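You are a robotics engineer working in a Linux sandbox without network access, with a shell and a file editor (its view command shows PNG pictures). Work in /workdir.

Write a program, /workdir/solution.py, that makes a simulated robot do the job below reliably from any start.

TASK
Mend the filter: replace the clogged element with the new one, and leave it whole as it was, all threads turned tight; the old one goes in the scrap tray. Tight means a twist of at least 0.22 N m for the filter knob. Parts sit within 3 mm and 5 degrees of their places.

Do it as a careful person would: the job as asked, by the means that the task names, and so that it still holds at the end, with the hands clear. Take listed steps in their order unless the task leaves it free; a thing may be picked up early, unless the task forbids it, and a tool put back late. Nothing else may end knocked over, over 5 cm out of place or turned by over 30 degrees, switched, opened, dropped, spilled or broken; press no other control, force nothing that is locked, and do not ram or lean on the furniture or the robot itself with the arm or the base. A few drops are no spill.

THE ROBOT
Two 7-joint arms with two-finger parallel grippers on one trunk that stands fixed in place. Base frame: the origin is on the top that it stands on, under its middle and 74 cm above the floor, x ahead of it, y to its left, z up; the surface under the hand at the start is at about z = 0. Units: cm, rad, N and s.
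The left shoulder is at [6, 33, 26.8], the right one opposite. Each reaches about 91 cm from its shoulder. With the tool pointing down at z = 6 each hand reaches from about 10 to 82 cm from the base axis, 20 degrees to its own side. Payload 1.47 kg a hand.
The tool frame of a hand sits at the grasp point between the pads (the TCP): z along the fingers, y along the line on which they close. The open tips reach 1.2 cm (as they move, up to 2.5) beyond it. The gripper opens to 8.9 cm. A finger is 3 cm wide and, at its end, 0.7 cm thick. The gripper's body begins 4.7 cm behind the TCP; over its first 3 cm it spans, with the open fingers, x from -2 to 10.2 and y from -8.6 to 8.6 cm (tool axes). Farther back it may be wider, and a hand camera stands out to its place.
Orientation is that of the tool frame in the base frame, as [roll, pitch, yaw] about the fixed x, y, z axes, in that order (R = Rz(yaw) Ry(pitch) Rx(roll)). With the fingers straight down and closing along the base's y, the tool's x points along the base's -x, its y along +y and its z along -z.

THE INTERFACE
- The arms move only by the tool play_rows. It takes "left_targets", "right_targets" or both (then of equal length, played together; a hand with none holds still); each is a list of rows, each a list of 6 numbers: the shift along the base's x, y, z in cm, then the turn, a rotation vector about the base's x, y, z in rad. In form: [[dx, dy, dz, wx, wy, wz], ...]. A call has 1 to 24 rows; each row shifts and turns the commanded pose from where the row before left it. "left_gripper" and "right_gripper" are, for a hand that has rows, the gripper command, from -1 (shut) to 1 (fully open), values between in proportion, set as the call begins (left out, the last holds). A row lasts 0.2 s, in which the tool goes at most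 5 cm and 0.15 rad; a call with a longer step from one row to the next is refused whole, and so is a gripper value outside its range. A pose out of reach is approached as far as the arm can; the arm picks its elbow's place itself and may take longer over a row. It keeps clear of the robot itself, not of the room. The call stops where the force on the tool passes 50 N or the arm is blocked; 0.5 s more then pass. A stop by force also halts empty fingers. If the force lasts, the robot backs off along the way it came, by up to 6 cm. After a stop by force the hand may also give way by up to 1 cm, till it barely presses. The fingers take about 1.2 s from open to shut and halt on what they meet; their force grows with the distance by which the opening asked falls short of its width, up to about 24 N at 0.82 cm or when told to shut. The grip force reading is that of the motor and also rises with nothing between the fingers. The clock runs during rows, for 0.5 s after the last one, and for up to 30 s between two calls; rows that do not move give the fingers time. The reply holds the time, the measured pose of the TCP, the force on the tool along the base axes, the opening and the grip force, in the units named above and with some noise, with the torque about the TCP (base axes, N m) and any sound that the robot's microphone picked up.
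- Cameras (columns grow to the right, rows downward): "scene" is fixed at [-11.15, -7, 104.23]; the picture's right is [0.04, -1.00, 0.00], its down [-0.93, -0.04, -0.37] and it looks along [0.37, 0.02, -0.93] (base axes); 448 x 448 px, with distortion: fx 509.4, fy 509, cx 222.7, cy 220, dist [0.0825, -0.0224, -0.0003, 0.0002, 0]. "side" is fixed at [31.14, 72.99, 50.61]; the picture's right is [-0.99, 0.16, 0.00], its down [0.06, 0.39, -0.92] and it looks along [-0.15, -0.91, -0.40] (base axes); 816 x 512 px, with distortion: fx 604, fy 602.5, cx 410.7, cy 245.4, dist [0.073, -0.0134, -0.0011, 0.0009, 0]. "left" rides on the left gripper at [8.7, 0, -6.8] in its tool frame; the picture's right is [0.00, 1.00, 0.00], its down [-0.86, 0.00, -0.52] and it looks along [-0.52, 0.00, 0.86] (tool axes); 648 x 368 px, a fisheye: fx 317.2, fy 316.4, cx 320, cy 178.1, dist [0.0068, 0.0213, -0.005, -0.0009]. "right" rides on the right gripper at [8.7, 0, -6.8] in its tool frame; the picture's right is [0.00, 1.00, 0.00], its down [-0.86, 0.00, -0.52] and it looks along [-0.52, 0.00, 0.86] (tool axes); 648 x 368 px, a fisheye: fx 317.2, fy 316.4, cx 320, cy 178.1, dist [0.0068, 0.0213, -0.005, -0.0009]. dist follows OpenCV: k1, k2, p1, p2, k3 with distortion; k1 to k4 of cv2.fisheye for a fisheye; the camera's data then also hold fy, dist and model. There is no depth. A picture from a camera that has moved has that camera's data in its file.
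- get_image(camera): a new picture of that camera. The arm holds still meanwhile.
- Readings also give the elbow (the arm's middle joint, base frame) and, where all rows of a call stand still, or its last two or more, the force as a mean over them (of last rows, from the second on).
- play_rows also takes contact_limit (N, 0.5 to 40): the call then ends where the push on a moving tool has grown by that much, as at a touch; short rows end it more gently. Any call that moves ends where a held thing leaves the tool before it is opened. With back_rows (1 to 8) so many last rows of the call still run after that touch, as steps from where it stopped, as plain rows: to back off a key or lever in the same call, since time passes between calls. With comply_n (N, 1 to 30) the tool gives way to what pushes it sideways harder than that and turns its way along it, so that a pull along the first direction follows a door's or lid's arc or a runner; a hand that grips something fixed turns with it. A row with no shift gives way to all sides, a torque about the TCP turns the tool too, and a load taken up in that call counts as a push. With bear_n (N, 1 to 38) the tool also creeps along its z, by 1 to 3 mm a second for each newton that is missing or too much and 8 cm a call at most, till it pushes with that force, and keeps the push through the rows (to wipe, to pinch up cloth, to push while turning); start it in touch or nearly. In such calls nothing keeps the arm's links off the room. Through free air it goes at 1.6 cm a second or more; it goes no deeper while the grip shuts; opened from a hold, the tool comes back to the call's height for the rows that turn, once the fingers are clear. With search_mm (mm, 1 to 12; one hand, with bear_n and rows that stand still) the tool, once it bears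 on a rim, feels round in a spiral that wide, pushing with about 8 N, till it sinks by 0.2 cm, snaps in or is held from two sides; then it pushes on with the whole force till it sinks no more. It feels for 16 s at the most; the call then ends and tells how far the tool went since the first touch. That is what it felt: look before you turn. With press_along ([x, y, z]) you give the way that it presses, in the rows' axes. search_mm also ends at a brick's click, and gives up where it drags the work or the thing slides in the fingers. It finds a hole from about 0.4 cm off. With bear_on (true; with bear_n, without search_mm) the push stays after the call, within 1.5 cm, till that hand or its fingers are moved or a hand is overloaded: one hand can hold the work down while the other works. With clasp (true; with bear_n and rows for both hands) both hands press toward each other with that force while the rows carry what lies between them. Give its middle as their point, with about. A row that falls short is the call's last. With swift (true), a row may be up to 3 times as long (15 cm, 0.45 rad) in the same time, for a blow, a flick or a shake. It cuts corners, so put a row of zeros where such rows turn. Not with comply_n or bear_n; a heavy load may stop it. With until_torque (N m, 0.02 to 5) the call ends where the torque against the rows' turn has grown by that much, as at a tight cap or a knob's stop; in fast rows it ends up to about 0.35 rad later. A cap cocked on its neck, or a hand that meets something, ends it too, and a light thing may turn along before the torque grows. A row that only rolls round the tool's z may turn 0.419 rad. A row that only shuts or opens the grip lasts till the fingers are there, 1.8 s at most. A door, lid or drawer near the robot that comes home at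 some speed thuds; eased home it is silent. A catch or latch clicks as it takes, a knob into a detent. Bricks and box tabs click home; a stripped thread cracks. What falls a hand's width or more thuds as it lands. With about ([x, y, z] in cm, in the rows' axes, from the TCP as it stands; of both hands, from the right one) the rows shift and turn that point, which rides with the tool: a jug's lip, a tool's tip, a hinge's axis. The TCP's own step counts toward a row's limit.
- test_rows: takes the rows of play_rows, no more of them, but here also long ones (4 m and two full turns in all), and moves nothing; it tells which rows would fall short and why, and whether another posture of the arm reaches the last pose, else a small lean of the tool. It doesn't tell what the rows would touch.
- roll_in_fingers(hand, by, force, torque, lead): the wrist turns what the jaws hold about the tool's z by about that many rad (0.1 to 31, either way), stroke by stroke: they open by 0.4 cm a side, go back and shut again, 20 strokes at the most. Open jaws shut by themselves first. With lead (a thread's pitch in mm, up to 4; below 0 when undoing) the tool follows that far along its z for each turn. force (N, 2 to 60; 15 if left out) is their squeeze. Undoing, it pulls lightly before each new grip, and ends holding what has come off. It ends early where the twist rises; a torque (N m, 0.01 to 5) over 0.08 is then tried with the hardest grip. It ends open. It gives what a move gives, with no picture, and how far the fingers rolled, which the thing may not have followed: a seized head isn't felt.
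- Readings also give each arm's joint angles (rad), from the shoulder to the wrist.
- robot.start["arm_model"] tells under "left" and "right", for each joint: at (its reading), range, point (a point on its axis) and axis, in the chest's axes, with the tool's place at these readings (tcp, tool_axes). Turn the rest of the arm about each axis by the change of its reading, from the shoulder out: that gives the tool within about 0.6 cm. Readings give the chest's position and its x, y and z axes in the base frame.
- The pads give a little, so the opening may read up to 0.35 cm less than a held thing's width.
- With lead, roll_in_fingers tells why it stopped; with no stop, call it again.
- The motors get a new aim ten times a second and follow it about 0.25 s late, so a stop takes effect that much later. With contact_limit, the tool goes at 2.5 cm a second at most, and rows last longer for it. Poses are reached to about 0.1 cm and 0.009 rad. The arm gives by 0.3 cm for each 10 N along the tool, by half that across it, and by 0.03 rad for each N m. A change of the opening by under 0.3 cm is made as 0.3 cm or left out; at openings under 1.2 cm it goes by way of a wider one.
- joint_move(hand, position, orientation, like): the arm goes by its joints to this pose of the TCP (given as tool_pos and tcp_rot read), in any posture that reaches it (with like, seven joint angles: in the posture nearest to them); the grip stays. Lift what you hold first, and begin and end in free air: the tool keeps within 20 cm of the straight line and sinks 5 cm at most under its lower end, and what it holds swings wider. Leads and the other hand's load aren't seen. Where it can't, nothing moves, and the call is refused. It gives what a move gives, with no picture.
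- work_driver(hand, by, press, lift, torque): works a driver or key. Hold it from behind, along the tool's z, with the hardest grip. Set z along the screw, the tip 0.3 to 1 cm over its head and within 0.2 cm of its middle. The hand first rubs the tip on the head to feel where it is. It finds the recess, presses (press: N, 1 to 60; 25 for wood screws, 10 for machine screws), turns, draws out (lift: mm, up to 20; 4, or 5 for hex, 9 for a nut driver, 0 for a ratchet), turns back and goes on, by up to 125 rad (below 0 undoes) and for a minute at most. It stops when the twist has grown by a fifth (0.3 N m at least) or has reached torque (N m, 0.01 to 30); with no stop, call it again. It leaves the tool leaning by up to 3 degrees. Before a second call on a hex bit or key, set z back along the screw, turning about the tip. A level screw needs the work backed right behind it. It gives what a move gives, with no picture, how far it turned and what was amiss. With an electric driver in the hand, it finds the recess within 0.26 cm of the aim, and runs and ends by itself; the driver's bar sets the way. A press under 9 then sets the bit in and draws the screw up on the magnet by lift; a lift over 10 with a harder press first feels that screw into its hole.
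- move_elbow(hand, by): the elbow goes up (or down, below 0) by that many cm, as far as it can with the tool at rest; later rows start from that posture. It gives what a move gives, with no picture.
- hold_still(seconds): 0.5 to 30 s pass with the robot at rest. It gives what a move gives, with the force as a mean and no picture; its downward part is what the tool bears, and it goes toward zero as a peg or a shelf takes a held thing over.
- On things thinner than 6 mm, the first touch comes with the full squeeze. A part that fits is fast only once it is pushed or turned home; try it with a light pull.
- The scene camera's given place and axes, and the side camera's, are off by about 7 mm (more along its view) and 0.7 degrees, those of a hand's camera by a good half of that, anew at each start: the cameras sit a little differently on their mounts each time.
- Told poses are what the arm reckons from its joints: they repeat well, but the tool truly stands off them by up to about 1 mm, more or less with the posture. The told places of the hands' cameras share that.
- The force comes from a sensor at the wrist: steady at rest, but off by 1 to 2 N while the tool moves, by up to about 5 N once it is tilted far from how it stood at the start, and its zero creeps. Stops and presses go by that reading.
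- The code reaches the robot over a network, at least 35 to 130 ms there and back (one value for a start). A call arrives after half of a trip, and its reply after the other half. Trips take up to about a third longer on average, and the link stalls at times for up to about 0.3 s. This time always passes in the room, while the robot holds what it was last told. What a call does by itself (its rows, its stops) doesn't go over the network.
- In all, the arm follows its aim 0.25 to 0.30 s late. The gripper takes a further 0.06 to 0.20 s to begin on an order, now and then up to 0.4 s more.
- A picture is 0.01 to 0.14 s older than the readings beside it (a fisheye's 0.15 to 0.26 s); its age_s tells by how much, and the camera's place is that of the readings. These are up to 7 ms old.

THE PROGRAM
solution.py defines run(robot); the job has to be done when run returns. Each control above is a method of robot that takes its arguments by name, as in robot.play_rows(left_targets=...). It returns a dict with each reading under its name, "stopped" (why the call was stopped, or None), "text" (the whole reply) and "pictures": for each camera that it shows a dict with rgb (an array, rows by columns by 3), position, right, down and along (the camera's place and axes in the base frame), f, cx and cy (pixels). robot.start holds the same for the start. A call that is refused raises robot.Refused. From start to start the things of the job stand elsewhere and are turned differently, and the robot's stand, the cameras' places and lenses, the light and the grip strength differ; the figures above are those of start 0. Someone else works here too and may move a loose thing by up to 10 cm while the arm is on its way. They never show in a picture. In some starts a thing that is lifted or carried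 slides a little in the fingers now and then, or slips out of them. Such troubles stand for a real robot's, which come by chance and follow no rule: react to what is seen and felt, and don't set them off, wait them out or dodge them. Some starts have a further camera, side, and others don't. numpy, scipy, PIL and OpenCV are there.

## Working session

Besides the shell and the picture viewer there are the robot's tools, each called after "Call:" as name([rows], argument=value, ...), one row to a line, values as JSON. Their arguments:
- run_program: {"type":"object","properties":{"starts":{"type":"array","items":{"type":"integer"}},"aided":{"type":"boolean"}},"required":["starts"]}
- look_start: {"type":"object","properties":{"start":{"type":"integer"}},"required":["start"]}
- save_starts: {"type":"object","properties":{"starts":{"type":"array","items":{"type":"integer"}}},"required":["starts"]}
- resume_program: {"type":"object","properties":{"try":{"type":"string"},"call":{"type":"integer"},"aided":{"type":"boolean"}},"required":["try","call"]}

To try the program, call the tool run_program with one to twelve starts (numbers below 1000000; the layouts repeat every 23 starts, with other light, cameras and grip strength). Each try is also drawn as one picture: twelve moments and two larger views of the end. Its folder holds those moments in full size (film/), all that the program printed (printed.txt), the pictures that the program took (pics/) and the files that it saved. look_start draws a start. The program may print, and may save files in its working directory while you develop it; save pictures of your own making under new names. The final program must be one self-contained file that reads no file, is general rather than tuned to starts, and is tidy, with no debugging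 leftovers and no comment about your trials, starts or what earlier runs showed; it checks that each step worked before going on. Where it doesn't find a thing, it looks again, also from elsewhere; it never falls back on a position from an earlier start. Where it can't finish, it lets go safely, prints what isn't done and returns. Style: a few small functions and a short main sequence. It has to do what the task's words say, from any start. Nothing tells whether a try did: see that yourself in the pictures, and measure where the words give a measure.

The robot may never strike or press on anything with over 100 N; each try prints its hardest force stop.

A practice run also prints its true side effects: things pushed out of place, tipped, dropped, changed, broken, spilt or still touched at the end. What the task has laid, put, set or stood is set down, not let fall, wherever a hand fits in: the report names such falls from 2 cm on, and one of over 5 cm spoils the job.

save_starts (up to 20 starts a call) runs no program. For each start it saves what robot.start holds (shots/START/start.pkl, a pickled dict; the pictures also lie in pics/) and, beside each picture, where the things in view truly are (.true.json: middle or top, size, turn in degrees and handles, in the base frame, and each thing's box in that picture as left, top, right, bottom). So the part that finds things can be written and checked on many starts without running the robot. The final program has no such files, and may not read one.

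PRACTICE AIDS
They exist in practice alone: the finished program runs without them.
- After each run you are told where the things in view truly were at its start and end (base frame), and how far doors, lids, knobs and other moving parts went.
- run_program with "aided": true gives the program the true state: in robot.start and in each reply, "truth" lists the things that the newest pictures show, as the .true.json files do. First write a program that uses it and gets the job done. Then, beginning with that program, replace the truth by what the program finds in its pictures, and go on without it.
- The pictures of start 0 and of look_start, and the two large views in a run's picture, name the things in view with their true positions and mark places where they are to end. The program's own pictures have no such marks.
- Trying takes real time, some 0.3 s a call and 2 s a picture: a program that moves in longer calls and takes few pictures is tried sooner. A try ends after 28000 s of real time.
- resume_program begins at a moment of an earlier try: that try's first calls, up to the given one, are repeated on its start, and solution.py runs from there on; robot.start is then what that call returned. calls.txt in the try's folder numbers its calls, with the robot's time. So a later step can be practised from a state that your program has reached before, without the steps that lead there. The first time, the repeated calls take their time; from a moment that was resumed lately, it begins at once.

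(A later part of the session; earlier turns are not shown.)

Call:
run_program(starts=[0,2,4,10], aided=true)

```text
start 0: the program ran to its end; ended at 463 s after 284 calls; force stops 0; side effects: none; picture: runs/019_start0/film.png
truly, at the start (base frame, cm): new element middle [18.7, 21.7, 2.8], turned -18.0 degrees; hold-down plate middle [22.3, 0.0, 9.7], turned -90.0 degrees; filter hood middle [22.3, 0.0, 7.9], turned -90.0 degrees; filter knob middle [22.3, 0.0, 14.0], turned -90.0 degrees; clogged element middle [22.3, 0.0, 6.2], turned -90.0 degrees; tray top [25.8, -33.0, 0.4], turned -90.0 degrees; leaflet middle [50.8, -4.7, 13.3], turned -87.0 degrees; scrap tray middle [25.8, -33.0, 1.8], turned -90.0 degrees; tool box lid middle [55.2, 47.0, 16.7], turned to -0.0 degrees (shut 0.0, open 105.0)
truly, at the end (base frame, cm): new element middle [18.7, 21.7, 2.8], turned -18.0 degrees; hold-down plate middle [44.2, 26.4, 0.8], turned -24.0 degrees; filter hood middle [30.1, 23.9, 4.5], turned -45.0 degrees; filter knob middle [5.9, -12.0, 1.5], turned 135.0 degrees; clogged element middle [22.3, 0.0, 6.2], turned -90.0 degrees; tray top [25.8, -33.0, 0.4], turned -90.0 degrees; tool box lid middle [55.2, 47.0, 16.7], turned to -0.0 degrees (shut 0.0, open 105.0); tool box middle [55.3, 47.0, 6.2], turned -87.0 degrees; leaflet middle [50.8, -4.7, 13.3], turned -87.0 degrees; scrap tray middle [25.8, -33.0, 1.8], turned -90.0 degrees
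truly, parts that move: tool box lid turns from 0 (shut) to 105 (open) degrees: -0 at the start, -0 to -0 on the way, -0 at the end

start 2: the program ran to its end; ended at 752 s after 426 calls; force stops 0; side effects: none; picture: runs/019_start2/film.png
truly, at the start (base frame, cm): new element middle [35.8, -0.8, 2.8], turned 97.0 degrees; hold-down plate middle [22.3, -5.0, 9.7], turned -90.0 degrees; filter hood middle [22.3, -5.0, 7.9], turned -90.0 degrees; filter knob middle [22.3, -5.0, 14.0], turned -90.0 degrees; clogged element middle [22.3, -5.0, 6.2], turned -90.0 degrees; tray top [25.8, -38.0, 0.4], turned -90.0 degrees; leaflet middle [53.9, -7.1, 13.3], turned -96.0 degrees
truly, at the end (base frame, cm): new element middle [22.4, -5.0, 6.2], turned 97.0 degrees; hold-down plate middle [22.3, -4.9, 9.7], turned -90.0 degrees; filter hood middle [22.3, -5.1, 7.9], turned -90.0 degrees; filter knob middle [22.3, -5.0, 13.9], turned 90.0 degrees; clogged element middle [25.3, -38.0, 3.2], turned 123.0 degrees; tray top [25.8, -38.0, 0.4], turned -90.0 degrees; tool box lid middle [55.2, 42.0, 16.7], turned to -0.0 degrees (shut 0.0, open 105.0); scrap tray middle [25.8, -38.0, 1.8], turned -90.0 degrees; tool box middle [55.3, 42.0, 6.2], turned -87.0 degrees
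truly, parts that move: tool box lid turns from 0 (shut) to 105 (open) degrees: -0 at the start, -0 to -0 on the way, -0 at the end

start 4: the program ran to its end; ended at 689 s after 401 calls; force stops 0; side effects: none; picture: runs/019_start4/film.png
truly, at the start (base frame, cm): new element middle [10.3, 22.1, 2.8], turned 82.0 degrees; hold-down plate middle [27.3, 10.0, 9.7], turned -90.0 degrees; filter hood middle [27.3, 10.0, 7.9], turned -90.0 degrees; filter knob middle [27.3, 10.0, 14.0], turned -90.0 degrees; clogged element middle [27.3, 10.0, 6.2], turned -90.0 degrees; tray top [30.8, -23.0, 0.4], turned -90.0 degrees; leaflet middle [46.8, 11.5, 13.3], turned -91.0 degrees; scrap tray middle [30.8, -23.0, 1.8], turned -90.0 degrees
truly, at the end (base frame, cm): new element middle [27.3, 10.0, 6.2], turned 83.0 degrees; hold-down plate middle [27.4, 10.0, 9.7], turned -90.0 degrees; filter hood middle [27.3, 9.9, 7.9], turned -67.0 degrees; filter knob middle [27.3, 10.0, 13.9], turned -93.0 degrees; clogged element middle [30.6, -23.0, 3.2], turned -158.0 degrees; tray top [30.8, -23.0, 0.4], turned -90.0 degrees; tool box lid middle [60.2, 57.0, 16.7], turned to -0.0 degrees (shut 0.0, open 105.0); scrap tray middle [30.8, -23.0, 1.8], turned -90.0 degrees; tool box middle [60.3, 57.0, 6.2], turned -87.0 degrees; leaflet middle [46.8, 11.5, 13.3], turned -91.0 degrees
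truly, parts that move: tool box lid turns from 0 (shut) to 105 (open) degrees: -0 at the start, -0 to -0 on the way, -0 at the end

start 10: the program ran to its end; ended at 849 s after 439 calls; force stops 0; side effects: none; picture: runs/019_start10/film.png
truly, at the start (base frame, cm): new element middle [14.9, 10.6, 2.8], turned -162.0 degrees; hold-down plate middle [27.3, 0.0, 9.7], turned -90.0 degrees; filter hood middle [27.3, 0.0, 7.9], turned -90.0 degrees; filter knob middle [27.3, 0.0, 14.0], turned -90.0 degrees; clogged element middle [27.3, 0.0, 6.2], turned -90.0 degrees; tray top [30.8, -33.0, 0.4], turned -90.0 degrees; leaflet middle [57.5, -4.0, 13.3], turned -84.0 degrees; scrap tray middle [30.8, -33.0, 1.8], turned -90.0 degrees
truly, at the end (base frame, cm): new element middle [27.4, 0.0, 6.2], turned -163.0 degrees; hold-down plate middle [27.4, -0.1, 9.7], turned -45.0 degrees; filter hood middle [27.2, -0.1, 7.9], turned -67.0 degrees; filter knob middle [10.0, 2.0, 1.5], turned 90.0 degrees; clogged element middle [30.6, -33.0, 3.2], turned -158.0 degrees; tray top [30.8, -33.0, 0.4], turned -90.0 degrees; leaflet middle [57.5, -4.0, 13.3], turned -84.0 degrees; scrap tray middle [30.8, -33.0, 1.8], turned -90.0 degrees
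truly, parts that move: tool box lid turns from 0 (shut) to 105 (open) degrees: -0 at the start, -0 to -0 on the way, -0 at the end
```

```bash
cd /workdir && for s in 0 10; do echo == $s; cut -c1-200 runs/019_start$s/log.txt; done
```

```text
== 0
49 calibrate knob [22.31  0.07 -0.  ] error [-0.1  -0.34  0.62] [-0.45 -0.07 -0.02] truth [22.3, 0.0, 14.0] yaw -90.0 tilt 0 
49 choose [22.31  0.07 16.3  -1.57  0.  ] twist -0.46 of 4 tests 1 
204 take knob (True, np.float64(0.0)) held 1.32 at [22.35  0.07 17.07  0.46  0.  ] 
204 choose [  6.  -12.    3.8   5.5   0. ] twist 0.79 of 6432 tests 8 
220 touch True z 3.81 to 1.80 
224 choose [22.31  0.07 13.65  5.11  0.  ] twist -0.07 of 32 tests 1 
234 take hood (True, np.float64(0.0)) held 3.32 at [22.3   0.04 13.62 -1.18 -0.  ] 
234 choose [30.   24.   10.25  5.89  0.  ] twist -0.03 of 5920 tests 1 
249 touch True z 10.22 to 8.25 
252 choose [22.31  0.07 11.8   5.11  0.  ] twist -0.07 of 32 tests 1 
262 take plate (True, np.float64(0.0)) held 2.05 at [22.39  0.07 11.86 -1.18  0.  ] 
262 choose [44.  26.   2.9  0.   0. ] twist 0.18 of 5280 tests 8 
272 The plate: something is in the way.
273 touch True z 13.35 to 2.00 
275    >> ['heard: thud']
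295 search plate [44.07 26.47  0.    0.    0.    0.  ] mid [44.07 26.47  0.8 ] truth [44.2, 26.4, 0.8] yaw -24.0 tilt 0 cpu 2.4
295 choose [44.07 26.47  2.9   0.    0.  ] twist 0.17 of 32 tests 1 
300 The plate: it is no longer where it was.
320 search plate [44.12 26.42  0.    0.    0.    0.  ] mid [44.12 26.42  0.8 ] truth [44.2, 26.4, 0.8] yaw -24.0 tilt 0 cpu 3.0
320 choose [44.12 26.42  2.9   0.    0.  ] twist 0.17 of 32 tests 1 
327 The plate: it is no longer where it was.
347 search plate [44.17 26.41  0.    0.    0.    0.  ] mid [44.17 26.41  0.8 ] truth [44.2, 26.4, 0.8] yaw -24.0 tilt 0 cpu 2.8
347 choose [44.17 26.41  2.9   0.    0.  ] twist 0.17 of 32 tests 1 
354 The plate: it is no longer where it was.
375 search plate [44.32 26.51  0.    0.    0.    0.  ] mid [44.32 26.51  0.8 ] truth [44.2, 26.4, 0.8] yaw -24.0 tilt 0 cpu 2.7
375 choose [44.32 26.51  2.9   0.    0.  ] twist 0.17 of 32 tests 1 
380 The plate: it is no longer where it was.
401 search plate [44.07 26.4   0.    0.    0.    0.  ] mid [44.07 26.4   0.8 ] truth [44.2, 26.4, 0.8] yaw -24.0 tilt 0 cpu 2.1
401 choose [44.07 26.4   2.9   0.    0.  ] twist 0.17 of 32 tests 1 
406 The plate: it is no longer where it was.
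426 search plate [44.11 26.55  0.    0.    0.    0.  ] mid [44.11 26.55  0.8 ] truth [44.2, 26.4, 0.8] yaw -24.0 tilt 0 cpu 2.1
426 choose [44.11 26.55  2.9   0.    0.  ] twist 0.17 of 32 tests 1 
432 The plate: it is no longer where it was.
452 search plate [44.1  26.39  0.    0.    0.    0.  ] mid [44.1  26.39  0.8 ] truth [44.2, 26.4, 0.8] yaw -24.0 tilt 0 cpu 2.8
452 choose [44.1  26.39  2.9   0.    0.  ] twist 0.17 of 32 tests 1 
458 The plate: it is no longer where it was.
460 Stopped: the plate could not be brought to its place. Not done: open filter, scrap old element, fit new element, close filter.
463 torques [] 0
463 END
== 10
47 calibrate knob [27.31 -0.05  0.  ] error [0.09 0.09 0.03] [-0.12 -0.08 -0.06] truth [27.3, 0.0, 14.0] yaw -90.0 tilt 0 
47 choose [27.31 -0.05 16.3  -1.57  0.  ] twist -0.57 of 4 tests 1 
197 take knob (True, np.float64(0.0)) held 1.28 at [27.27 -0.06 17.06  0.57  0.  ] 
197 choose [10.    2.    3.8   4.71  0.  ] twist -0.13 of 8512 tests 1 
214 touch True z 3.89 to 1.80 
218 choose [27.31 -0.05 13.65  5.11  0.  ] twist -0.18 of 32 tests 1 
228 take hood (True, np.float64(0.0)) held 3.33 at [27.38 -0.05 13.73 -1.18 -0.01] 
228 choose [ 10.   -10.    10.25   5.11   0.  ] twist 0.30 of 7952 tests 2 
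241 touch True z 10.37 to 8.25 
244 choose [27.31 -0.05 11.8   5.11  0.  ] twist -0.18 of 32 tests 1 
254 take plate (True, np.float64(0.0)) held 2.03 at [27.36 -0.09 11.78 -1.19  0.01] 
254 choose [30.   24.    2.9   5.89  0.  ] twist -0.03 of 7232 tests 1 
263    >> ['stopped in row 5 (left hand): the held thing left the tool; the commanded pose is now the measured one']
263 The plate: it slipped out of the fingers.
286 search plate [29.8  23.99  0.    0.    0.    0.  ] mid [29.8  23.99  0.8 ] truth [29.9, 24.1, 0.8] yaw -46.0 tilt 0 cpu 2.8
286 choose [29.8  23.99  2.9   5.89  0.  ] twist -0.03 of 32 tests 1 
292 confirm plate [29.97 23.91  0.    0.    0.    0.  ] shift [ 0.16 -0.08  0.  ] truth [29.9, 24.1, 0.8] yaw -46.0 tilt 0 
301 confirm plate [29.93 24.03  0.    0.    0.    0.  ] shift [-0.04  0.12  0.  ] truth [29.9, 24.1, 0.8] yaw -46.0 tilt 0 
304 take plate (True, np.float64(0.0)) held 2.03 at [29.92 24.08  2.94 -0.39 -0.  ] cpu 3.0
304 choose [30.   24.    2.9   5.89  0.  ] twist -0.03 of 7488 tests 1 
318 touch True z 2.96 to 0.90 
344 calibrate old element [27.26  0.14 -0.03] error [0.38 0.12 0.69] [-0.01 -0.79 -0.1 ] truth [27.3, 0.0, 6.2] yaw -90.0 tilt 0 
344 choose [27.31 -0.05  8.8   1.18  0.  ] twist 0.18 of 32 tests 1 
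357 take old element (True, np.float64(0.0)) held 5.57 at [27.32  0.02  8.81  1.18 -0.  ] 
361 tray [ 30.5 -33. ] 
364 tray [ 30.5 -33. ] 
374 touch True z 5.83 to 3.80 
378 tray [ 30.5 -33. ] 
378 put_in_tray old element True [ 30.55 -32.99  23.98   0.     0.  ] truth [30.6, -33.0, 3.2] yaw -158.0 tilt 0 tray [30.8, -33.0, 1.8] 
400 search new element [15.05 10.35  0.    0.    0.    0.  ] mid [15.05 10.35  2.75] truth [14.9, 10.6, 2.8] yaw -162.0 tilt 0 
400 choose [15.05 10.35  5.4   5.11  0.  ] twist 0.01 of 32 tests 1 
406 confirm new element [14.92 10.42  0.    0.    0.    0.  ] shift [-0.13  0.07  0.  ] truth [14.9, 10.6, 2.8] yaw -162.0 tilt 0 
414 confirm new element [14.9  10.55  0.    0.    0.    0.  ] shift [-0.02  0.13  0.  ] truth [14.9, 10.6, 2.8] yaw -162.0 tilt 0 
417 take new element (True, np.float64(0.0)) held 5.57 at [14.87 10.51  5.44 -1.18 -0.01] 
417 choose [27.31 -0.05  8.8   5.11  0.  ] twist -0.18 of 16 tests 1 
441 touch True z 8.86 to 8.20 
444 fit new element True 
444 choose [30.   24.    2.9   5.89  0.  ] twist -0.03 of 32 tests 1 
446 confirm plate [30.14 24.01  0.    7.46  0.    0.  ] shift [0.14 0.01 0.  ] truth [30.0, 24.1, 0.8] yaw -46.0 tilt 0 
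455 The plate: it is no longer where it was.
475 search plate [23.39 19.    0.    0.    0.    0.  ] mid [23.39 19.    0.8 ] truth [23.3, 19.1, 0.8] yaw -46.0 tilt 0 cpu 2.8
475 choose [23.39 19.    2.9   5.11  0.  ] twist -0.50 of 32 tests 1 
483 confirm plate [23.4  18.96  0.    0.    0.    0.  ] shift [ 0.01 -0.04  0.  ] truth [23.3, 19.1, 0.8] yaw -46.0 tilt 0 
492 confirm plate [23.33 19.09  0.    0.    0.    0.  ] shift [-0.07  0.13  0.  ] truth [23.3, 19.1, 0.8] yaw -46.0 tilt 0 
494 take plate (True, np.float64(0.0)) held 2.03 at [23.33 19.14  2.98 -1.18 -0.01] cpu 3.0
494 choose [27.31 -0.05 11.8   5.11  0.  ] twist -0.18 of 16 tests 1 
506 touch True z 16.14 to 11.20 
513    >> ['the left tool went since the first touch: [-0.09, 0.14, -4.27]', 'stopped in row 2 (left hand): it sank and bears again, or is held from two sides; the commanded pose is now th']
516 fit plate True 
516 choose [ 10.   -10.    10.25   4.71   0.  ] twist -0.09 of 32 tests 1 
518 confirm hood [  9.98 -10.05   0.     6.68   0.     0.  ] shift [-0.02 -0.05  0.  ] truth [10.0, -9.9, 4.5] yaw -90.0 tilt 0 
524 confirm hood [10.04 -9.93  0.    6.68  0.    0.  ] shift [0.06 0.12 0.  ] truth [10.0, -9.9, 4.5] yaw -90.0 tilt 0 
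526 take hood (True, np.float64(0.0)) held 3.6 at [10.04 -9.94 10.22 -1.57  0.  ] 
526 choose [27.31 -0.05 13.65  5.11  0.  ] twist -0.18 of 16 tests 1 
545 touch True z 16.17 to 13.05 
564    >> ['the left tool went since the first touch: [-0.14, 0.05, -0.03]']
568 fit hood True 
568 The knob: it is out of reach.
589 search knob [27.31 -0.05 12.5   0.    0.    0.  ] mid [27.31 -0.05 14.  ] truth [10.0, 2.0, 1.5] yaw 90.0 tilt 0 cpu 7.6
589 choose [27.31 -0.05 16.3  -1.57  0.  ] twist -0.57 of 4 tests 3 
608 The knob: the fingers missed it.
632 search knob [27.31 -0.05 12.5   0.    0.    0.  ] mid [27.31 -0.05 14.  ] truth [10.0, 2.0, 1.5] yaw 90.0 tilt 0 cpu 7.9
632 choose [27.31 -0.05 16.3  -1.57  0.  ] twist -0.57 of 4 tests 1 
652 The knob: the fingers missed it.
674 search knob [27.31 -0.05 12.5   0.    0.    0.  ] mid [27.31 -0.05 14.  ] truth [10.0, 2.0, 1.5] yaw 90.0 tilt 0 cpu 7.9
674 choose [27.31 -0.05 16.3  -1.57  0.  ] twist -0.57 of 4 tests 1 
694 The knob: the fingers missed it.
715 search knob [27.61  8.99  0.   -0.02  0.    0.  ] mid [27.61  8.99  1.5 ] truth [10.0, 2.0, 1.5] yaw 90.0 tilt 0 cpu 8.0
715 choose [27.61  8.99  3.8   1.55  0.  ] twist 2.39 of 4 tests 1 
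728 The knob: it is no longer where it was.
750 search knob [27.72  8.79  0.   -0.13  0.    0.  ] mid [27.72  8.79  1.5 ] truth [10.0, 2.0, 1.5] yaw 90.0 tilt 0 cpu 7.8
750 choose [27.72  8.79  3.8   1.44  0.  ] twist 2.28 of 4 tests 1 
761 The knob: it is no longer where it was.
782 search knob [27.31 -0.05 12.5   0.    0.    0.  ] mid [27.31 -0.05 14.  ] truth [10.0, 2.0, 1.5] yaw 90.0 tilt 0 cpu 7.9
782 choose [27.31 -0.05 16.3  -1.57  0.  ] twist -0.57 of 4 tests 1 
801 The knob: the fingers missed it.
823 search knob [27.31 -0.05 12.5   0.    0.    0.  ] mid [27.31 -0.05 14.  ] truth [10.0, 2.0, 1.5] yaw 90.0 tilt 0 cpu 7.4
823 choose [27.31 -0.05 16.3  -1.57  0.  ] twist -0.57 of 4 tests 1 
842 The knob: the fingers missed it.
846 Stopped: the knob could not be brought to its place. Not done: close filter.
849 torques [] 0
849 END
```

```bash
cd /workdir && cat src.py
```

```text
"""Replace the clogged element of the vacuum filter.

The left hand takes off knob, hood and plate and later builds the filter up again; the right hand
carries the old element to the scrap tray. Parts are found by matching their outlines in the hand
cameras' pictures, and are set down and fitted by touch. Units are cm, rad and N.

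A part's pose is (x, y, z of its foot, yaw, tilt, roll). A hand's pose is (x, y, z, yaw, lean),
where yaw points to the side of its camera and a positive lean lowers that side.
"""
from dataclasses import dataclass, replace

import cv2
import numpy as np
from numpy import pi
from numpy.linalg import norm
from scipy import ndimage
from scipy.optimize import least_squares
from scipy.spatial.transform import Rotation

TIGHT = 0.38             # N m at the knob, well over the 0.22 asked for
LEAD = 0.125 / (2 * pi)  # of the knob's thread, per rad
STROKES = 11             # half turns from the thread's bite to tight
BITE = -0.26             # a wing that bites at this angle ends as it stood
HOVER = 21               # TCP height that clears all but the leaflet
SURE = 0.65              # outline score from which a part counts as seen
LOOKOUTS = np.array([[x, y, 34, yaw, 0] for x, y, yaw in
                     [(32, 14, 0), (38, -2, 0), (28, -8, -pi / 2), (36, 30, -pi / 2), (36, 34, 0), (28, 48, pi / 2)]])
YAWS = np.arange(16) * pi / 8
STILL = [0] * 6
CELL = 0.5
GRID = np.moveaxis(np.mgrid[-10:75:CELL, -70:70:CELL], 0, -1)


class Mishap(Exception):
    """A step did not go as meant."""


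# ---- Shapes ----

def ring(radius, z, count=36):
    angle = np.linspace(0, 2 * pi, count, endpoint=False)
    return np.c_[radius * np.cos(angle), radius * np.sin(angle), np.full(count, z)]


def cylinder(radius, foot, top):
    return np.r_[ring(radius, foot), ring(radius, top)]


def block(width, length, foot, top, fillet):
    corners = [[x * (width / 2 - fillet), y * (length / 2 - fillet), z]
               for x in (-1, 1) for y in (-1, 1) for z in (foot + fillet, top - fillet)]
    ball = np.vstack([ring(fillet * np.cos(a), fillet * np.sin(a), 12) for a in np.linspace(-1.5, 1.5, 7)])
    return (np.array(corners)[:, None] + ball).reshape(-1, 3)


def sheet(back, front, side, z):
    return [[x, y, z] for x in np.linspace(back, front, 4) for y in np.linspace(-side, side, 7)]


@dataclass(eq=False)
class Part:
    name: str
    colour: str
    solids: list  # convex pieces, as points
    rims: list    # (radius, z) of the circles on its top
    rests: list   # (tilt, roll) in which it can lie when it does not stand
    width: float  # between the fingers
    grasp: float  # TCP above its foot when it stands
    waist: float  # where along its axis it is gripped when it lies
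    seat: float   # z of its foot in the filter


KNOB = Part("knob", "drab", [block(1.3, 4.4, 1.2, 3.0, 0.3), cylinder(1.0, 0, 1.3)], [],
            [(1.78, 0), (pi, 0), (0.8, pi / 2), (pi / 2, pi / 2)], 1.3, 3.8, 2.9, 12.5)
HOOD = Part("hood", "grey", [cylinder(4.2, 0, 7.05), cylinder(1.8, 7, 9.05)], [(4.2, 7.05), (1.8, 9.05), (0.48, 9.05)],
            [(pi / 2, 0)], 3.6, 10.25, 10.05, 3.4)
PLATE = Part("plate", "grey", [cylinder(2.7, 0.2, 0.3), cylinder(1.1, 0, 1.6)], [(1.1, 1.6), (0.48, 1.6)],
             [(2.46, 0), (pi, 0)], 2.2, 2.9, 0.15, 8.9)
NEW = Part("new element", "blue", [cylinder(2.8, 0, 5.5)], [(1.17, 5.5)], [(pi / 2, 0)], 5.5, 5.4, 4.0, 3.4)
OLD = replace(NEW, name="old element", colour="sooty")

# Fingers, linkage, camera and wrist, in the tool frame.
GRIPPER = np.vstack([sheet(-2, 2, 5.5, 1.5), sheet(-3, 3, 9, -3), sheet(3, 13, 3, -4.5),
                     *(ring(5, z, 8) for z in (-10, -16, -22, -28))])


def wrap(angle, middle=0, period=2 * pi):
    return middle + (angle - middle + period / 2) % period - period / 2


def at(pose, z):
    return np.array([*pose[:2], z, *pose[3:]])


def placed(points, pose):
    return Rotation.from_euler("zyz", pose[:2:-1]).apply(points) + pose[:3]


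def body(part, pose):
    return placed(np.vstack(part.solids), pose)


def resting(part, place, yaw, tilt, roll):
    """The pose of a part whose head is over the place and whose lowest point is level with it."""
    pose = np.array([0, 0, 0, yaw, tilt, roll])
    pose[:3] = np.subtract(place, [*placed([0, 0, part.grasp - 1.3], pose)[:2], body(part, pose)[:, 2].min()])
    return pose


def grips(part, pose):
    """Hand poses that grip the part, and for each the lean at which it would then stand upright."""
    yaw, tilt = pose[3:5]
    yaws = [yaw, yaw + pi] if tilt else [yaw - pi / 2, yaw + pi / 2] if part is KNOB else YAWS
    point = placed([0, 0, part.waist], pose) + [0, 0, 1.3] if tilt else placed([0, 0, part.grasp], pose)
    poses = np.array([[*point[:2], max(point[2], PLATE.grasp), y, lean] for y in yaws for lean in (0, 0.45)])
    return poses, poses[:, 4] - tilt * np.cos(poses[:, 3] - yaw)


# ---- Seeing ----

class View:
    """A hand camera's picture, with its colours told apart from the table's tint, and its edges."""

    def __init__(self, picture, error, tint):
        self.picture, self.error = picture, error
        rgb = picture["rgb"].astype(np.float32)
        self.linear = cv2.GaussianBlur(rgb ** 2, (0, 0), 1) / (2 * np.median(rgb))
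        log = np.log(cv2.GaussianBlur(rgb, (0, 0), 1) + 5)
        light, hue = log.mean(2), -np.diff(log, axis=2)
        if tint is None:
            below = (self.plan(np.ones_like(light), 0) > 0) & (norm(GRID - picture["position"][:2], axis=2) < 25)
            tint = np.median(self.plan(hue, 0)[below], axis=0)
        self.tint = tint
        red, yellow = np.moveaxis(hue - tint, 2, 0)
        table = (abs(red) < 0.035) & (abs(yellow) < 0.06)
        light -= np.median(light[table])
        grey = (abs(red + 0.08) < 0.06) & (abs(yellow + 0.17) < 0.08)
        dark = (light < -0.5) & (abs(red + 0.05) < 0.13) & (abs(yellow + 0.22) < 0.18)
        blue = (red < -0.25) & (yellow < -0.42)
        slate = (abs(red + 0.15) < 0.08) & (abs(yellow + 0.29) < 0.06)
        self.masks = dict(table=table, grey=grey & ~dark, drab=grey | dark, blue=blue, red=red > 0.25,
                          sooty=(dark | slate) & (cv2.blur(blue * 1.0, (81, 81)) < 0.01))
        down, across = np.gradient(cv2.GaussianBlur(np.dstack([light, 2 * red, 2 * yellow]), (0, 0), 1), axis=(0, 1))
        slope = across + 1j * down
        self.edges = np.pad((slope ** 2).sum(2) / ((abs(slope) ** 2).sum(2) + 0.012 ** 2), (0, 1))

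    def project(self, points, error=None):
        """Pixels of points; error is the camera's shift and turn on its mount."""
        camera, error = self.picture, self.error if error is None else error
        axes = np.array([camera["right"], camera["down"], camera["along"]])
        ray = ((points - camera["position"]) @ axes.T - error[:3]) @ Rotation.from_rotvec(error[3:]).as_matrix()
        off = np.hypot(ray[..., 0], ray[..., 1]) + 1e-9
        angle = np.minimum(np.arctan2(off, ray[..., 2]), 1.5)
        scale = angle * np.polyval([*camera["dist"][::-1], 1], angle ** 2) / off
        return ray[..., :2] * scale[..., None] * [camera["f"], camera["fy"]] + [camera["cx"], camera["cy"]]

    def plan(self, image, z):
        """The image as it lies on the grid at that height."""
        pixels = self.project(np.dstack([GRID, np.full(GRID.shape[:2], z)]))
        return cv2.remap(image.astype(np.float32), pixels.astype(np.float32), None, cv2.INTER_LINEAR)

    def patches(self, colour, z):
        """Middles of the patches of that colour near the table, those that stand out most first."""
        plan = self.plan(self.masks[colour], z)
        strength = ndimage.gaussian_filter(plan, 1 / CELL) - 1.2 * ndimage.gaussian_filter(plan, 4 / CELL)
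        strength *= ndimage.gaussian_filter(self.plan(self.masks["table"], z), 4 / CELL) > 0.03
        peaks = (strength == ndimage.maximum_filter(strength, 9)) & (strength > 0.1)
        return GRID[peaks][np.argsort(-strength[peaks])]

    def tray(self):
        """The middle of the red tray, or None."""
        red = (self.plan(self.masks["red"], 2.5) > 0.5).astype(np.uint8)
        for contour in cv2.findContours(red, cv2.RETR_EXTERNAL, cv2.CHAIN_APPROX_SIMPLE)[0]:
            (column, row), size, _ = cv2.minAreaRect(contour)
            if 10 < min(size) * CELL and max(size) * CELL < 21:
                return GRID[round(row), round(column)]

    def outline(self, part, pose):
        """Points on the part's visible edges, and their normals in the picture as complex numbers."""
        pixels = [self.project(placed(solid, pose)).astype(np.float32) for solid in part.solids]
        hulls = [cv2.convexHull(p, returnPoints=False)[:, 0] for p in pixels]
        loops = [(solid[hull], [p[h] for p, h in zip(pixels, hulls) if h is not hull])
                 for solid, hull in zip(part.solids, hulls)]
        for radius, z in part.rims:
            middle, above = placed([[0, 0, z], [0, 0, z + 1]], pose)
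            if (above - middle) @ (self.picture["position"] - middle) > 0:
                loops.append((ring(radius, z), []))
        points, normals = [], []
        for loop, covers in loops:
            loop = np.r_[loop, loop[:1]]
            length = np.r_[0, np.cumsum(norm(np.diff(self.project(placed(loop, pose)), axis=0), axis=1))]
            steps = np.linspace(0, length[-1], int(np.clip(length[-1] / 3, 16, 50)), endpoint=False)
            dots = np.column_stack([np.interp(steps, length, column) for column in loop.T])
            uv = self.project(placed(dots, pose))
            along = (np.roll(uv, -1, 0) - np.roll(uv, 1, 0)) @ [1, 1j]
            shown = [all(cv2.pointPolygonTest(cover, tuple(p), False) < 0 for cover in covers) for p in uv]
            points.append(dots[shown])
            normals.append(1j * np.exp(1j * np.angle(along[shown])))
        return np.vstack(points), np.hstack(normals)

    def slide(self, part, pose, reach):
        """The best level shift of the outline within reach: its score (1 at best) and the pose."""
        points, normals = self.outline(part, pose)
        points = placed(points, pose)
        middle = points.mean(0)
        step = norm(middle - self.picture["position"]) / 140
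        count = int(reach / step)
        shifts = np.mgrid[-count:count + 1, -count:count + 1, 0:1].reshape(3, -1).T * step
        pixels = self.project(points) + (self.project(middle + shifts) - self.project(middle))[:, None]
        u, v = np.rint(pixels).astype(int).clip(-1, np.array(self.edges.shape[::-1]) - 1).T
        scores = (normals.conj() ** 2 @ self.edges[v, u]).real / len(points)
        return scores.max(), pose + [*shifts[scores.argmax()], 0, 0, 0]

    def snap(self, part, pose, reach):
        """A function that gives the outline's distances from the best edges within reach (pixels)."""
        points, normals = self.outline(part, pose)
        normals = np.c_[normals.real, normals.imag]
        steps = np.arange(-reach - 1, reach + 1.1, 0.25)
        lines = self.project(placed(points, pose))[:, None] + steps[:, None] * normals[:, None]
        profile = cv2.remap(self.linear, lines.astype(np.float32), None, cv2.INTER_LINEAR,
                            borderMode=cv2.BORDER_REPLICATE)
        change = profile[:, 8:] - profile[:, :-8]
        contrast = norm(np.dstack([change.mean(2), 2 * np.diff(change, axis=2)]), axis=2)
        best = contrast.argmax(1)
        weight = np.minimum(contrast.max(1) / 15, 1) * (best > 0) * (best < contrast.shape[1] - 1)
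        edge = lines[np.arange(len(best)), best + 4]
        return lambda pose, error=None: ((self.project(placed(points, pose), error) - edge) * normals).sum(1) * weight

    def guesses(self, part, floor, rests):
        """For each patch of the part's colour and each way of resting, the pose that suits best."""
        for place in self.patches(part.colour, floor + part.grasp - 1.3)[:10]:
            for tilt, roll in rests:
                tries = [self.slide(part, resting(part, [*place, floor], yaw, tilt, roll), 2.5)
                         for yaw in (YAWS if tilt % pi or part is KNOB else [0])]
                score, pose = max(tries, key=lambda found: found[0])
                if score > 0.5:
                    yield refine([self], part, pose)


def refine(views, part, pose, free=None):
    """The pose after fitting its free entries (place and yaw, if none are named) to the edges."""
    free = np.eye(6)[free or ([0, 1, 3] if part is KNOB or pose[4] % pi else [0, 1])]
    for reach in (5, 3, 2):
        misfits = [view.snap(part, pose, reach) for view in views]
        fit = least_squares(lambda d: np.hstack([d, *(misfit(pose + d @ free) for misfit in misfits)]),
                            np.zeros(len(free)), loss="cauchy", f_scale=0.7)
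        pose = pose + fit.x @ free
    return pose


def agreed(views, part, poses, slack):
    """The pose that the views bear out best, or None unless two of them show it."""
    scores = np.array([[view.slide(part, pose, slack)[0] for view in views] for pose in poses]).reshape(-1, len(views))
    support = np.maximum(scores - 0.5, 0).sum(1) * ((scores > SURE).sum(1) >= 2)
    return poses[support.argmax()] if support.any() else None


def calibrated(views, part, pose):
    """The part's pose, fitted together with the camera's error, which the views take on."""
    error, free = views[0].error, np.eye(6)[[0, 1, 3]]
    for reach in (2.0, 0.4):
        misfits = [view.snap(part, refine([view], part, view.slide(part, pose, reach)[1]), 2) for view in views]
        fit = least_squares(lambda v: np.hstack([v[2:] / [1, 0.1, 0.1, 0.2, 0.0015, 0.0015, 0.0015],
                                                 *(misfit(pose + v[:3] @ free, v[3:]) for misfit in misfits)]),
                            np.r_[0, 0, 0, error], loss="soft_l1", x_scale=[1, 1, 0.3, 1, 1, 1, 0.05, 0.05, 0.05])
        pose, error = pose + fit.x[:3] @ free, fit.x[3:]
        for view in views:
            view.error = error
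    return pose


# ---- Moving ----

class Hand:
    """One arm. Its twist is its yaw from the line that leads out from its shoulder."""

    def __init__(self, robot, side):
        self.robot, self.side, self.reply = robot, side, robot.start
        self.sign = 1 if side == "left" else -1
        self.shoulder = np.array(robot.start["arm_model"][side]["point"][0][:2])
        self.lookouts = LOOKOUTS * [1, self.sign, 1, self.sign, 1]
        self.error, self.tint = np.zeros(6), None
        self.held = 0  # width of what it holds

    def read(self, name):
        return np.array(self.reply[f"{self.side}_{name}"])

    @property
    def pose(self):
        return np.array([*self.read("tool_pos"), *self.read("tcp_rot")[:0:-1]])

    @property
    def twist(self):
        return wrap(self.polar(self.pose)[3], self.sign * self.read("joint angles")[6])

    def polar(self, poses):
        """Radius and azimuth from the shoulder, z, twist and lean."""
        x, y, z, yaw, lean = np.transpose(poses)
        offset = x - self.shoulder[0] + 1j * (y - self.shoulder[1])
        return np.array([abs(offset), np.angle(offset), z, wrap(yaw - np.angle(offset)), lean])

    def rows(self, stops, count):
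        """So many rows to each stop in turn, on arcs round the shoulder."""
        corners = self.polar([self.pose, *stops])
        corners[3, 0] = self.twist
        steps = np.arange(count * len(stops) + 1) / count
        radius, azimuth, z, twist, lean = (np.interp(steps, range(len(c)), c) for c in corners)
        angles = np.c_[np.full(len(steps), pi), lean, azimuth + twist]
        angles[0] = self.read("tcp_rot")
        turns = Rotation.from_euler("xyz", angles)
        shifts = np.diff([radius * np.cos(azimuth), radius * np.sin(azimuth), z]).T
        return np.c_[shifts, (turns[1:] * turns[:-1].inv()).as_rotvec()]

    def route(self, pose, height):
        return [at(self.pose, max(self.pose[2], height)), at(pose, max(pose[2], height)), pose]

    def reaches(self, pose):
        rows = self.rows(self.route(pose, HOVER), 8)
        return "every row is in reach" in self.robot.test_rows(**{f"{self.side}_targets": rows.tolist()})["text"]

    def play(self, rows, **options):
        """Play the rows; tells whether a limit among the options ended them."""
        for first in range(0, len(rows), 24):
            targets = {f"{self.side}_targets": np.array(rows[first:first + 24], float).tolist()}
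            self.reply = self.robot.play_rows(**targets, **options)
            stopped = self.reply["stopped"]
            if self.read("opening") < self.held - 0.6 or "left the tool" in self.reply["text"]:
                self.held = 0
                raise Mishap("it slipped out of the fingers")
            if stopped and not options:
                raise Mishap(stopped)
            if stopped:
                return True
        return False

    def move(self, pose, step=3, **options):
        rows = self.rows([pose], 8)
        count = int(8 * max(norm(rows[:, :3], axis=1).max() / step, norm(rows[:, 3:], axis=1).max() / 0.13)) + 1
        stopped = self.play(self.rows([pose], count), **options)
        if not stopped and norm(self.pose[:3] - pose[:3]) > 1:
            raise Mishap("the arm fell short")
        return stopped

    def travel(self, pose, height=HOVER):
        """Up, across and, minding what it meets, down."""
        up, across, down = self.route(pose, height)
        if up[2] > self.pose[2] + 0.3:
            self.move(up)
        self.move(across)
        if down[2] < across[2] and self.move(down, contact_limit=8):
            raise Mishap("something is in the way")

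    def touch(self, pose):
        return self.move(pose, step=0.15, contact_limit=2.5)

    def turn(self, angle, lead=0.0, **options):
        count = int(abs(angle) / 0.3) + 1
        return self.play([[0, 0, lead * angle / count, 0, 0, angle / count]] * count, **options)

    def shut(self):
        self.play([STILL], **{f"{self.side}_gripper": -1})
        self.held = self.read("opening")

    def open(self):
        self.held = 0
        self.play([STILL], **{f"{self.side}_gripper": 1})

    def let_go(self):
        """Lower what it holds until that is borne, open and rise."""
        if self.held:
            self.touch(at(self.pose, 2))
        self.release()

    def release(self):
        self.open()
        self.move(at(self.pose, max(self.pose[2], HOVER)))

    def stow(self):
        self.travel(np.array([30, 44 * self.sign, 34, 0, 0]))


# ---- The knob's thread ----

def comes_up(hand):
    """Whether the knob follows a light pull."""
    z = hand.pose[2]
    hand.play([[0, 0, 0.15, 0, 0, 0]] * 2 + [STILL])
    risen = hand.pose[2] - z
    hand.play([[0, 0, -0.3, 0, 0, 0]])
    return risen > 0.15


def regrip(hand, point, twist):
    """Take the wing again, by half turns as near to that twist as may be."""
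    hand.open()
    hand.turn(wrap(hand.twist, twist, pi) - hand.twist)
    hand.move(np.array([*point, hand.pose[3], 0]))
    hand.shut()


def unscrew(hand, point):
    for _ in range(STROKES + 6):
        angle = max(pi / 2 - hand.twist, 0)
        hand.turn(angle, LEAD)
        point = point + [0, 0, LEAD * angle]
        if comes_up(hand):
            return
        regrip(hand, point, -1)
    raise Mishap("it does not come off")


def torque(hand):
    hand.play([STILL])
    return hand.read("torque")[2]


def tighten(hand):
    for _ in range(20):
        hand.turn(-0.04)
        if np.mean([torque(hand) for _ in range(4)]) > TIGHT:
            return True
    return False


# ---- The job ----

class Job:
    def __init__(self, robot):
        self.left, self.right = Hand(robot, "left"), Hand(robot, "right")
        self.bare = np.zeros(GRID.shape[:2], bool)  # cells in which the table has been seen
        self.poses = {}                             # of the parts whose places are known
        self.axis = self.wing = None                # the filter's, and the yaw of its knob

    def look(self, hand, pose=None):
        if pose is not None:
            hand.travel(pose)
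        view = View(hand.robot.get_image(camera=hand.side)["pictures"][hand.side], hand.error, hand.tint)
        hand.tint = view.tint
        self.bare |= view.plan(view.masks["table"], 0) > 0.9
        return view

    def seat(self, part):
        return np.array([*self.axis, part.seat, self.wing, 0, 0])

    def heights(self):
        """How high things stand on the grid; where the table was never seen, they count as tall."""
        heights = 30.0 * ndimage.binary_opening(~self.bare, np.ones((3, 3)), border_value=1)
        heights[(abs(GRID - self.axis) < [7.5, 14]).all(2)] = 3
        heights[norm(GRID - self.axis, axis=2) < 5.5] = 6
        for part, pose in self.poses.items():
            points = body(part, pose)
            near = (abs(GRID - points[:, :2].mean(0)) < np.ptp(points[:, :2], axis=0) / 2 + 0.5).all(2)
            heights[near] = np.maximum(heights[near] % 30, points[:, 2].max())
        return heights

    def choose(self, hand, poses, costs):
        """The index of the hand pose in reach that costs least and keeps the gripper clearest."""
        turns = Rotation.from_euler("xyz", np.c_[np.full(len(poses), pi), poses[:, :2:-1]]).as_matrix()
        points = GRIPPER @ turns.transpose(0, 2, 1) + poses[:, None, :3]
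        cells = (points[..., :2] - GRID[0, 0]).T / CELL
        depths = ndimage.map_coordinates(self.heights(), cells, order=0, mode="nearest").T - points[..., 2]
        twists = abs(hand.polar(poses)[3])
        for index in np.argsort(costs + depths.clip(0, 2).sum(1) + twists)[:300]:
            if twists[index] < 2.7 and hand.reaches(poses[index]):
                return index
        raise Mishap("it is out of reach")

    def calibrate(self, hand, part, pose):
        """Look at the part on the filter from both sides to learn its pose and the camera's error."""
        azimuth = hand.polar([*pose[:3], 0, 0])[1]
        for turn in (pi / 2, pi / 3):
            views = [self.look(hand, np.array([*pose[:2], z, azimuth + side * turn, 0]))
                     for side, z in ((1, 26), (1, 19), (-1, 19), (-1, 26))]
            pose = calibrated(views, part, pose)
            if min(view.slide(part, pose, 0)[0] for view in views) > 0.55:
                hand.error = views[0].error
                return pose
        raise Mishap(f"the {part.name} is not clearly seen")

    def search(self, hand, part):
        """Look for the part from all sides; one that is seen nowhere may be felt for on the filter."""
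        views = [self.look(hand, lookout) for lookout in hand.lookouts]
        poses = [pose for view in views for floor, rests in ((0, [(0, 0), *part.rests]), (part.seat, [(0, 0)]))
                 for pose in view.guesses(part, floor, rests)]
        pose = agreed(views, part, poses, 0.3)
        return self.seat(part) if pose is None else pose

    def confirm(self, hand, part, pose):
        view = self.look(hand)
        pose = refine([view], part, view.slide(part, pose, 1.5)[1])
        if view.slide(part, pose, 0)[0] < SURE - 0.05:
            raise Mishap("it is no longer where it was")
        return pose

    def take(self, hand, part):
        """Grip the part. Tells whether it is held squarely, and the lean that sets it upright."""
        pose = self.poses.pop(part) if part in self.poses else self.search(hand, part)
        mounted = norm(pose[:2] - self.axis) < 1
        if mounted:
            pose[:2] = self.axis
        poses, leans = grips(part, pose)
        index = self.choose(hand, poses, 8 * poses[:, 4] + 20 * abs(leans - leans.clip(-1.25, 0.45)))
        for z in (HOVER, poses[index, 2]):
            hand.travel(at(grips(part, pose)[0][index], z))
            if not mounted:
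                pose = self.confirm(hand, part, pose)
        grip = grips(part, pose)[0][index]
        hand.move(grip)
        hand.shut()
        if hand.held < 1 or not pose[4] and abs(hand.held - part.width) > 0.4:
            hand.held = 0
            raise Mishap("the fingers missed it")
        if mounted and part is KNOB:
            unscrew(hand, grip[:3])
        return not (pose[4] or grip[4]), leans[index].clip(-1.25, 0.45)

    def set_down(self, hand, part, pose):
        """Carry the part to about that hand pose and lower it until it is borne."""
        hand.travel(at(pose, pose[2] + 2.5), max(HOVER, 15.5 + part.grasp))
        if not hand.touch(at(pose, pose[2] - 2)):
            raise Mishap("nothing bears it")
        hand.release()

    def put_aside(self, hand, part, lean=0):
        room = ndimage.distance_transform_edt(self.heights() == 0)[::4, ::4] * CELL
        spots = GRID[::4, ::4]
        free = (room > 5) & (abs(norm(spots - hand.shoulder, axis=2) - 40) < 16)
        costs = 3 * np.maximum(9 - room[free], 0) + 0.3 * norm(spots[free] - hand.pose[:2], axis=1)
        poses = np.array([[*spot, part.grasp, yaw, lean] for spot in spots[free] for yaw in YAWS])
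        pose = poses[self.choose(hand, poses, np.repeat(costs, len(YAWS)))]
        self.set_down(hand, part, pose)
        if abs(lean) < 0.5:
            self.poses[part] = np.array([*pose[:2], 0, pose[3] + pi / 2, 0, 0])
        return True

    def put_in_tray(self, hand, part):
        for lookout in hand.lookouts:
            middle = self.look(hand, lookout).tray()
            for _ in range(3):
                if middle is not None and norm(middle - hand.pose[:2]) > 1.5:
                    middle = self.look(hand, np.array([*middle, HOVER + 3, 0, 0])).tray()
            if middle is not None:
                self.set_down(hand, part, np.array([*middle, part.grasp + 0.4, 0, 0]))
                after = self.look(hand, np.array([*middle, HOVER + 3, 0, 0])).tray()
                return after is not None and norm(after - middle) < 3.5
        return False

    def fit(self, hand, part):
        """Lower the part over the rod, feeling for the way, until it is at the height of its seat."""
        poses = grips(part, self.seat(part))[0][::2]
        home = poses[self.choose(hand, poses, 0)]
        hand.travel(at(home, 15.5 + part.grasp))
        hand.touch(at(home, home[2] - 0.6))
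        for _ in range(2):
            if hand.pose[2] > home[2] + 0.25:
                hand.play([STILL] * 2, bear_n=5, search_mm=6)
        if hand.pose[2] > home[2] + 0.25:
            return False
        hand.release()
        self.poses[part] = self.seat(part)
        return True

    def screw_on(self, hand, part):
        """Set the knob on the rod and turn it until it is tight, which has to take the whole thread."""
        start = np.array([*self.axis, HOVER, self.wing + pi / 2 + BITE, 0])
        start[3] = wrap(start[3], hand.polar(start)[1] + 1, pi)
        hand.travel(start)
        hand.touch(at(start, part.seat + part.grasp))
        point = np.array([*self.axis, hand.pose[2]])
        for stroke in range(STROKES + 6):
            angle = -2 - hand.twist
            if hand.turn(angle, LEAD, until_torque=0.12) and tighten(hand):
                hand.release()
                return stroke >= STROKES - 2
            point = point + [0, 0, LEAD * angle]
            if stroke == 0 and comes_up(hand):
                return False
            regrip(hand, point, 1)
        raise Mishap("it does not get tight")

    def bring(self, hand, part, deliver):
        """Take the part and deliver it; one that sits badly in the fingers is set down and taken anew."""
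        for _ in range(8):
            try:
                square, lean = self.take(hand, part)
                if square and deliver(hand, part):
                    return
                if hand.held:
                    self.put_aside(hand, part, lean)
            except Mishap as mishap:
                print(f"The {part.name}: {mishap}.")
                hand.let_go()
        raise Mishap(f"the {part.name} could not be brought to its place")

    def find_filter(self):
        self.right.stow()
        views = [self.look(self.left, lookout) for lookout in self.left.lookouts]
        pose = agreed(views, KNOB, [p for view in views for p in view.guesses(KNOB, KNOB.seat, [(0, 0)])], 1.2)
        if pose is None:
            raise Mishap("the filter is not seen")
        pose = self.calibrate(self.left, KNOB, pose)
        self.axis, self.wing = pose[:2], pose[3]
        self.poses = {part: self.seat(part) for part in (OLD, PLATE, HOOD, KNOB)}

    def open_filter(self):
        for part in (KNOB, HOOD, PLATE):
            self.bring(self.left, part, self.put_aside)
        self.left.stow()

    def scrap_old_element(self):
        self.look(self.right, self.right.lookouts[0])
        self.calibrate(self.right, OLD, self.seat(OLD))
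        self.bring(self.right, OLD, self.put_in_tray)
        self.right.stow()

    def fit_new_element(self):
        self.bring(self.left, NEW, self.fit)

    def close_filter(self):
        for part in (PLATE, HOOD):
            self.bring(self.left, part, self.fit)
        self.bring(self.left, KNOB, self.screw_on)
        self.left.stow()


def run(robot):
    job = Job(robot)
    steps = [job.find_filter, job.open_filter, job.scrap_old_element, job.fit_new_element, job.close_filter]
    try:
        while steps:
            steps[0]()
            steps.pop(0)
    except (Mishap, robot.Refused) as trouble:
        print(f"Stopped: {trouble}. Not done: {', '.join(step.__name__.replace('_', ' ') for step in steps)}.")
        for hand in (job.left, job.right):
            hand.let_go()
```

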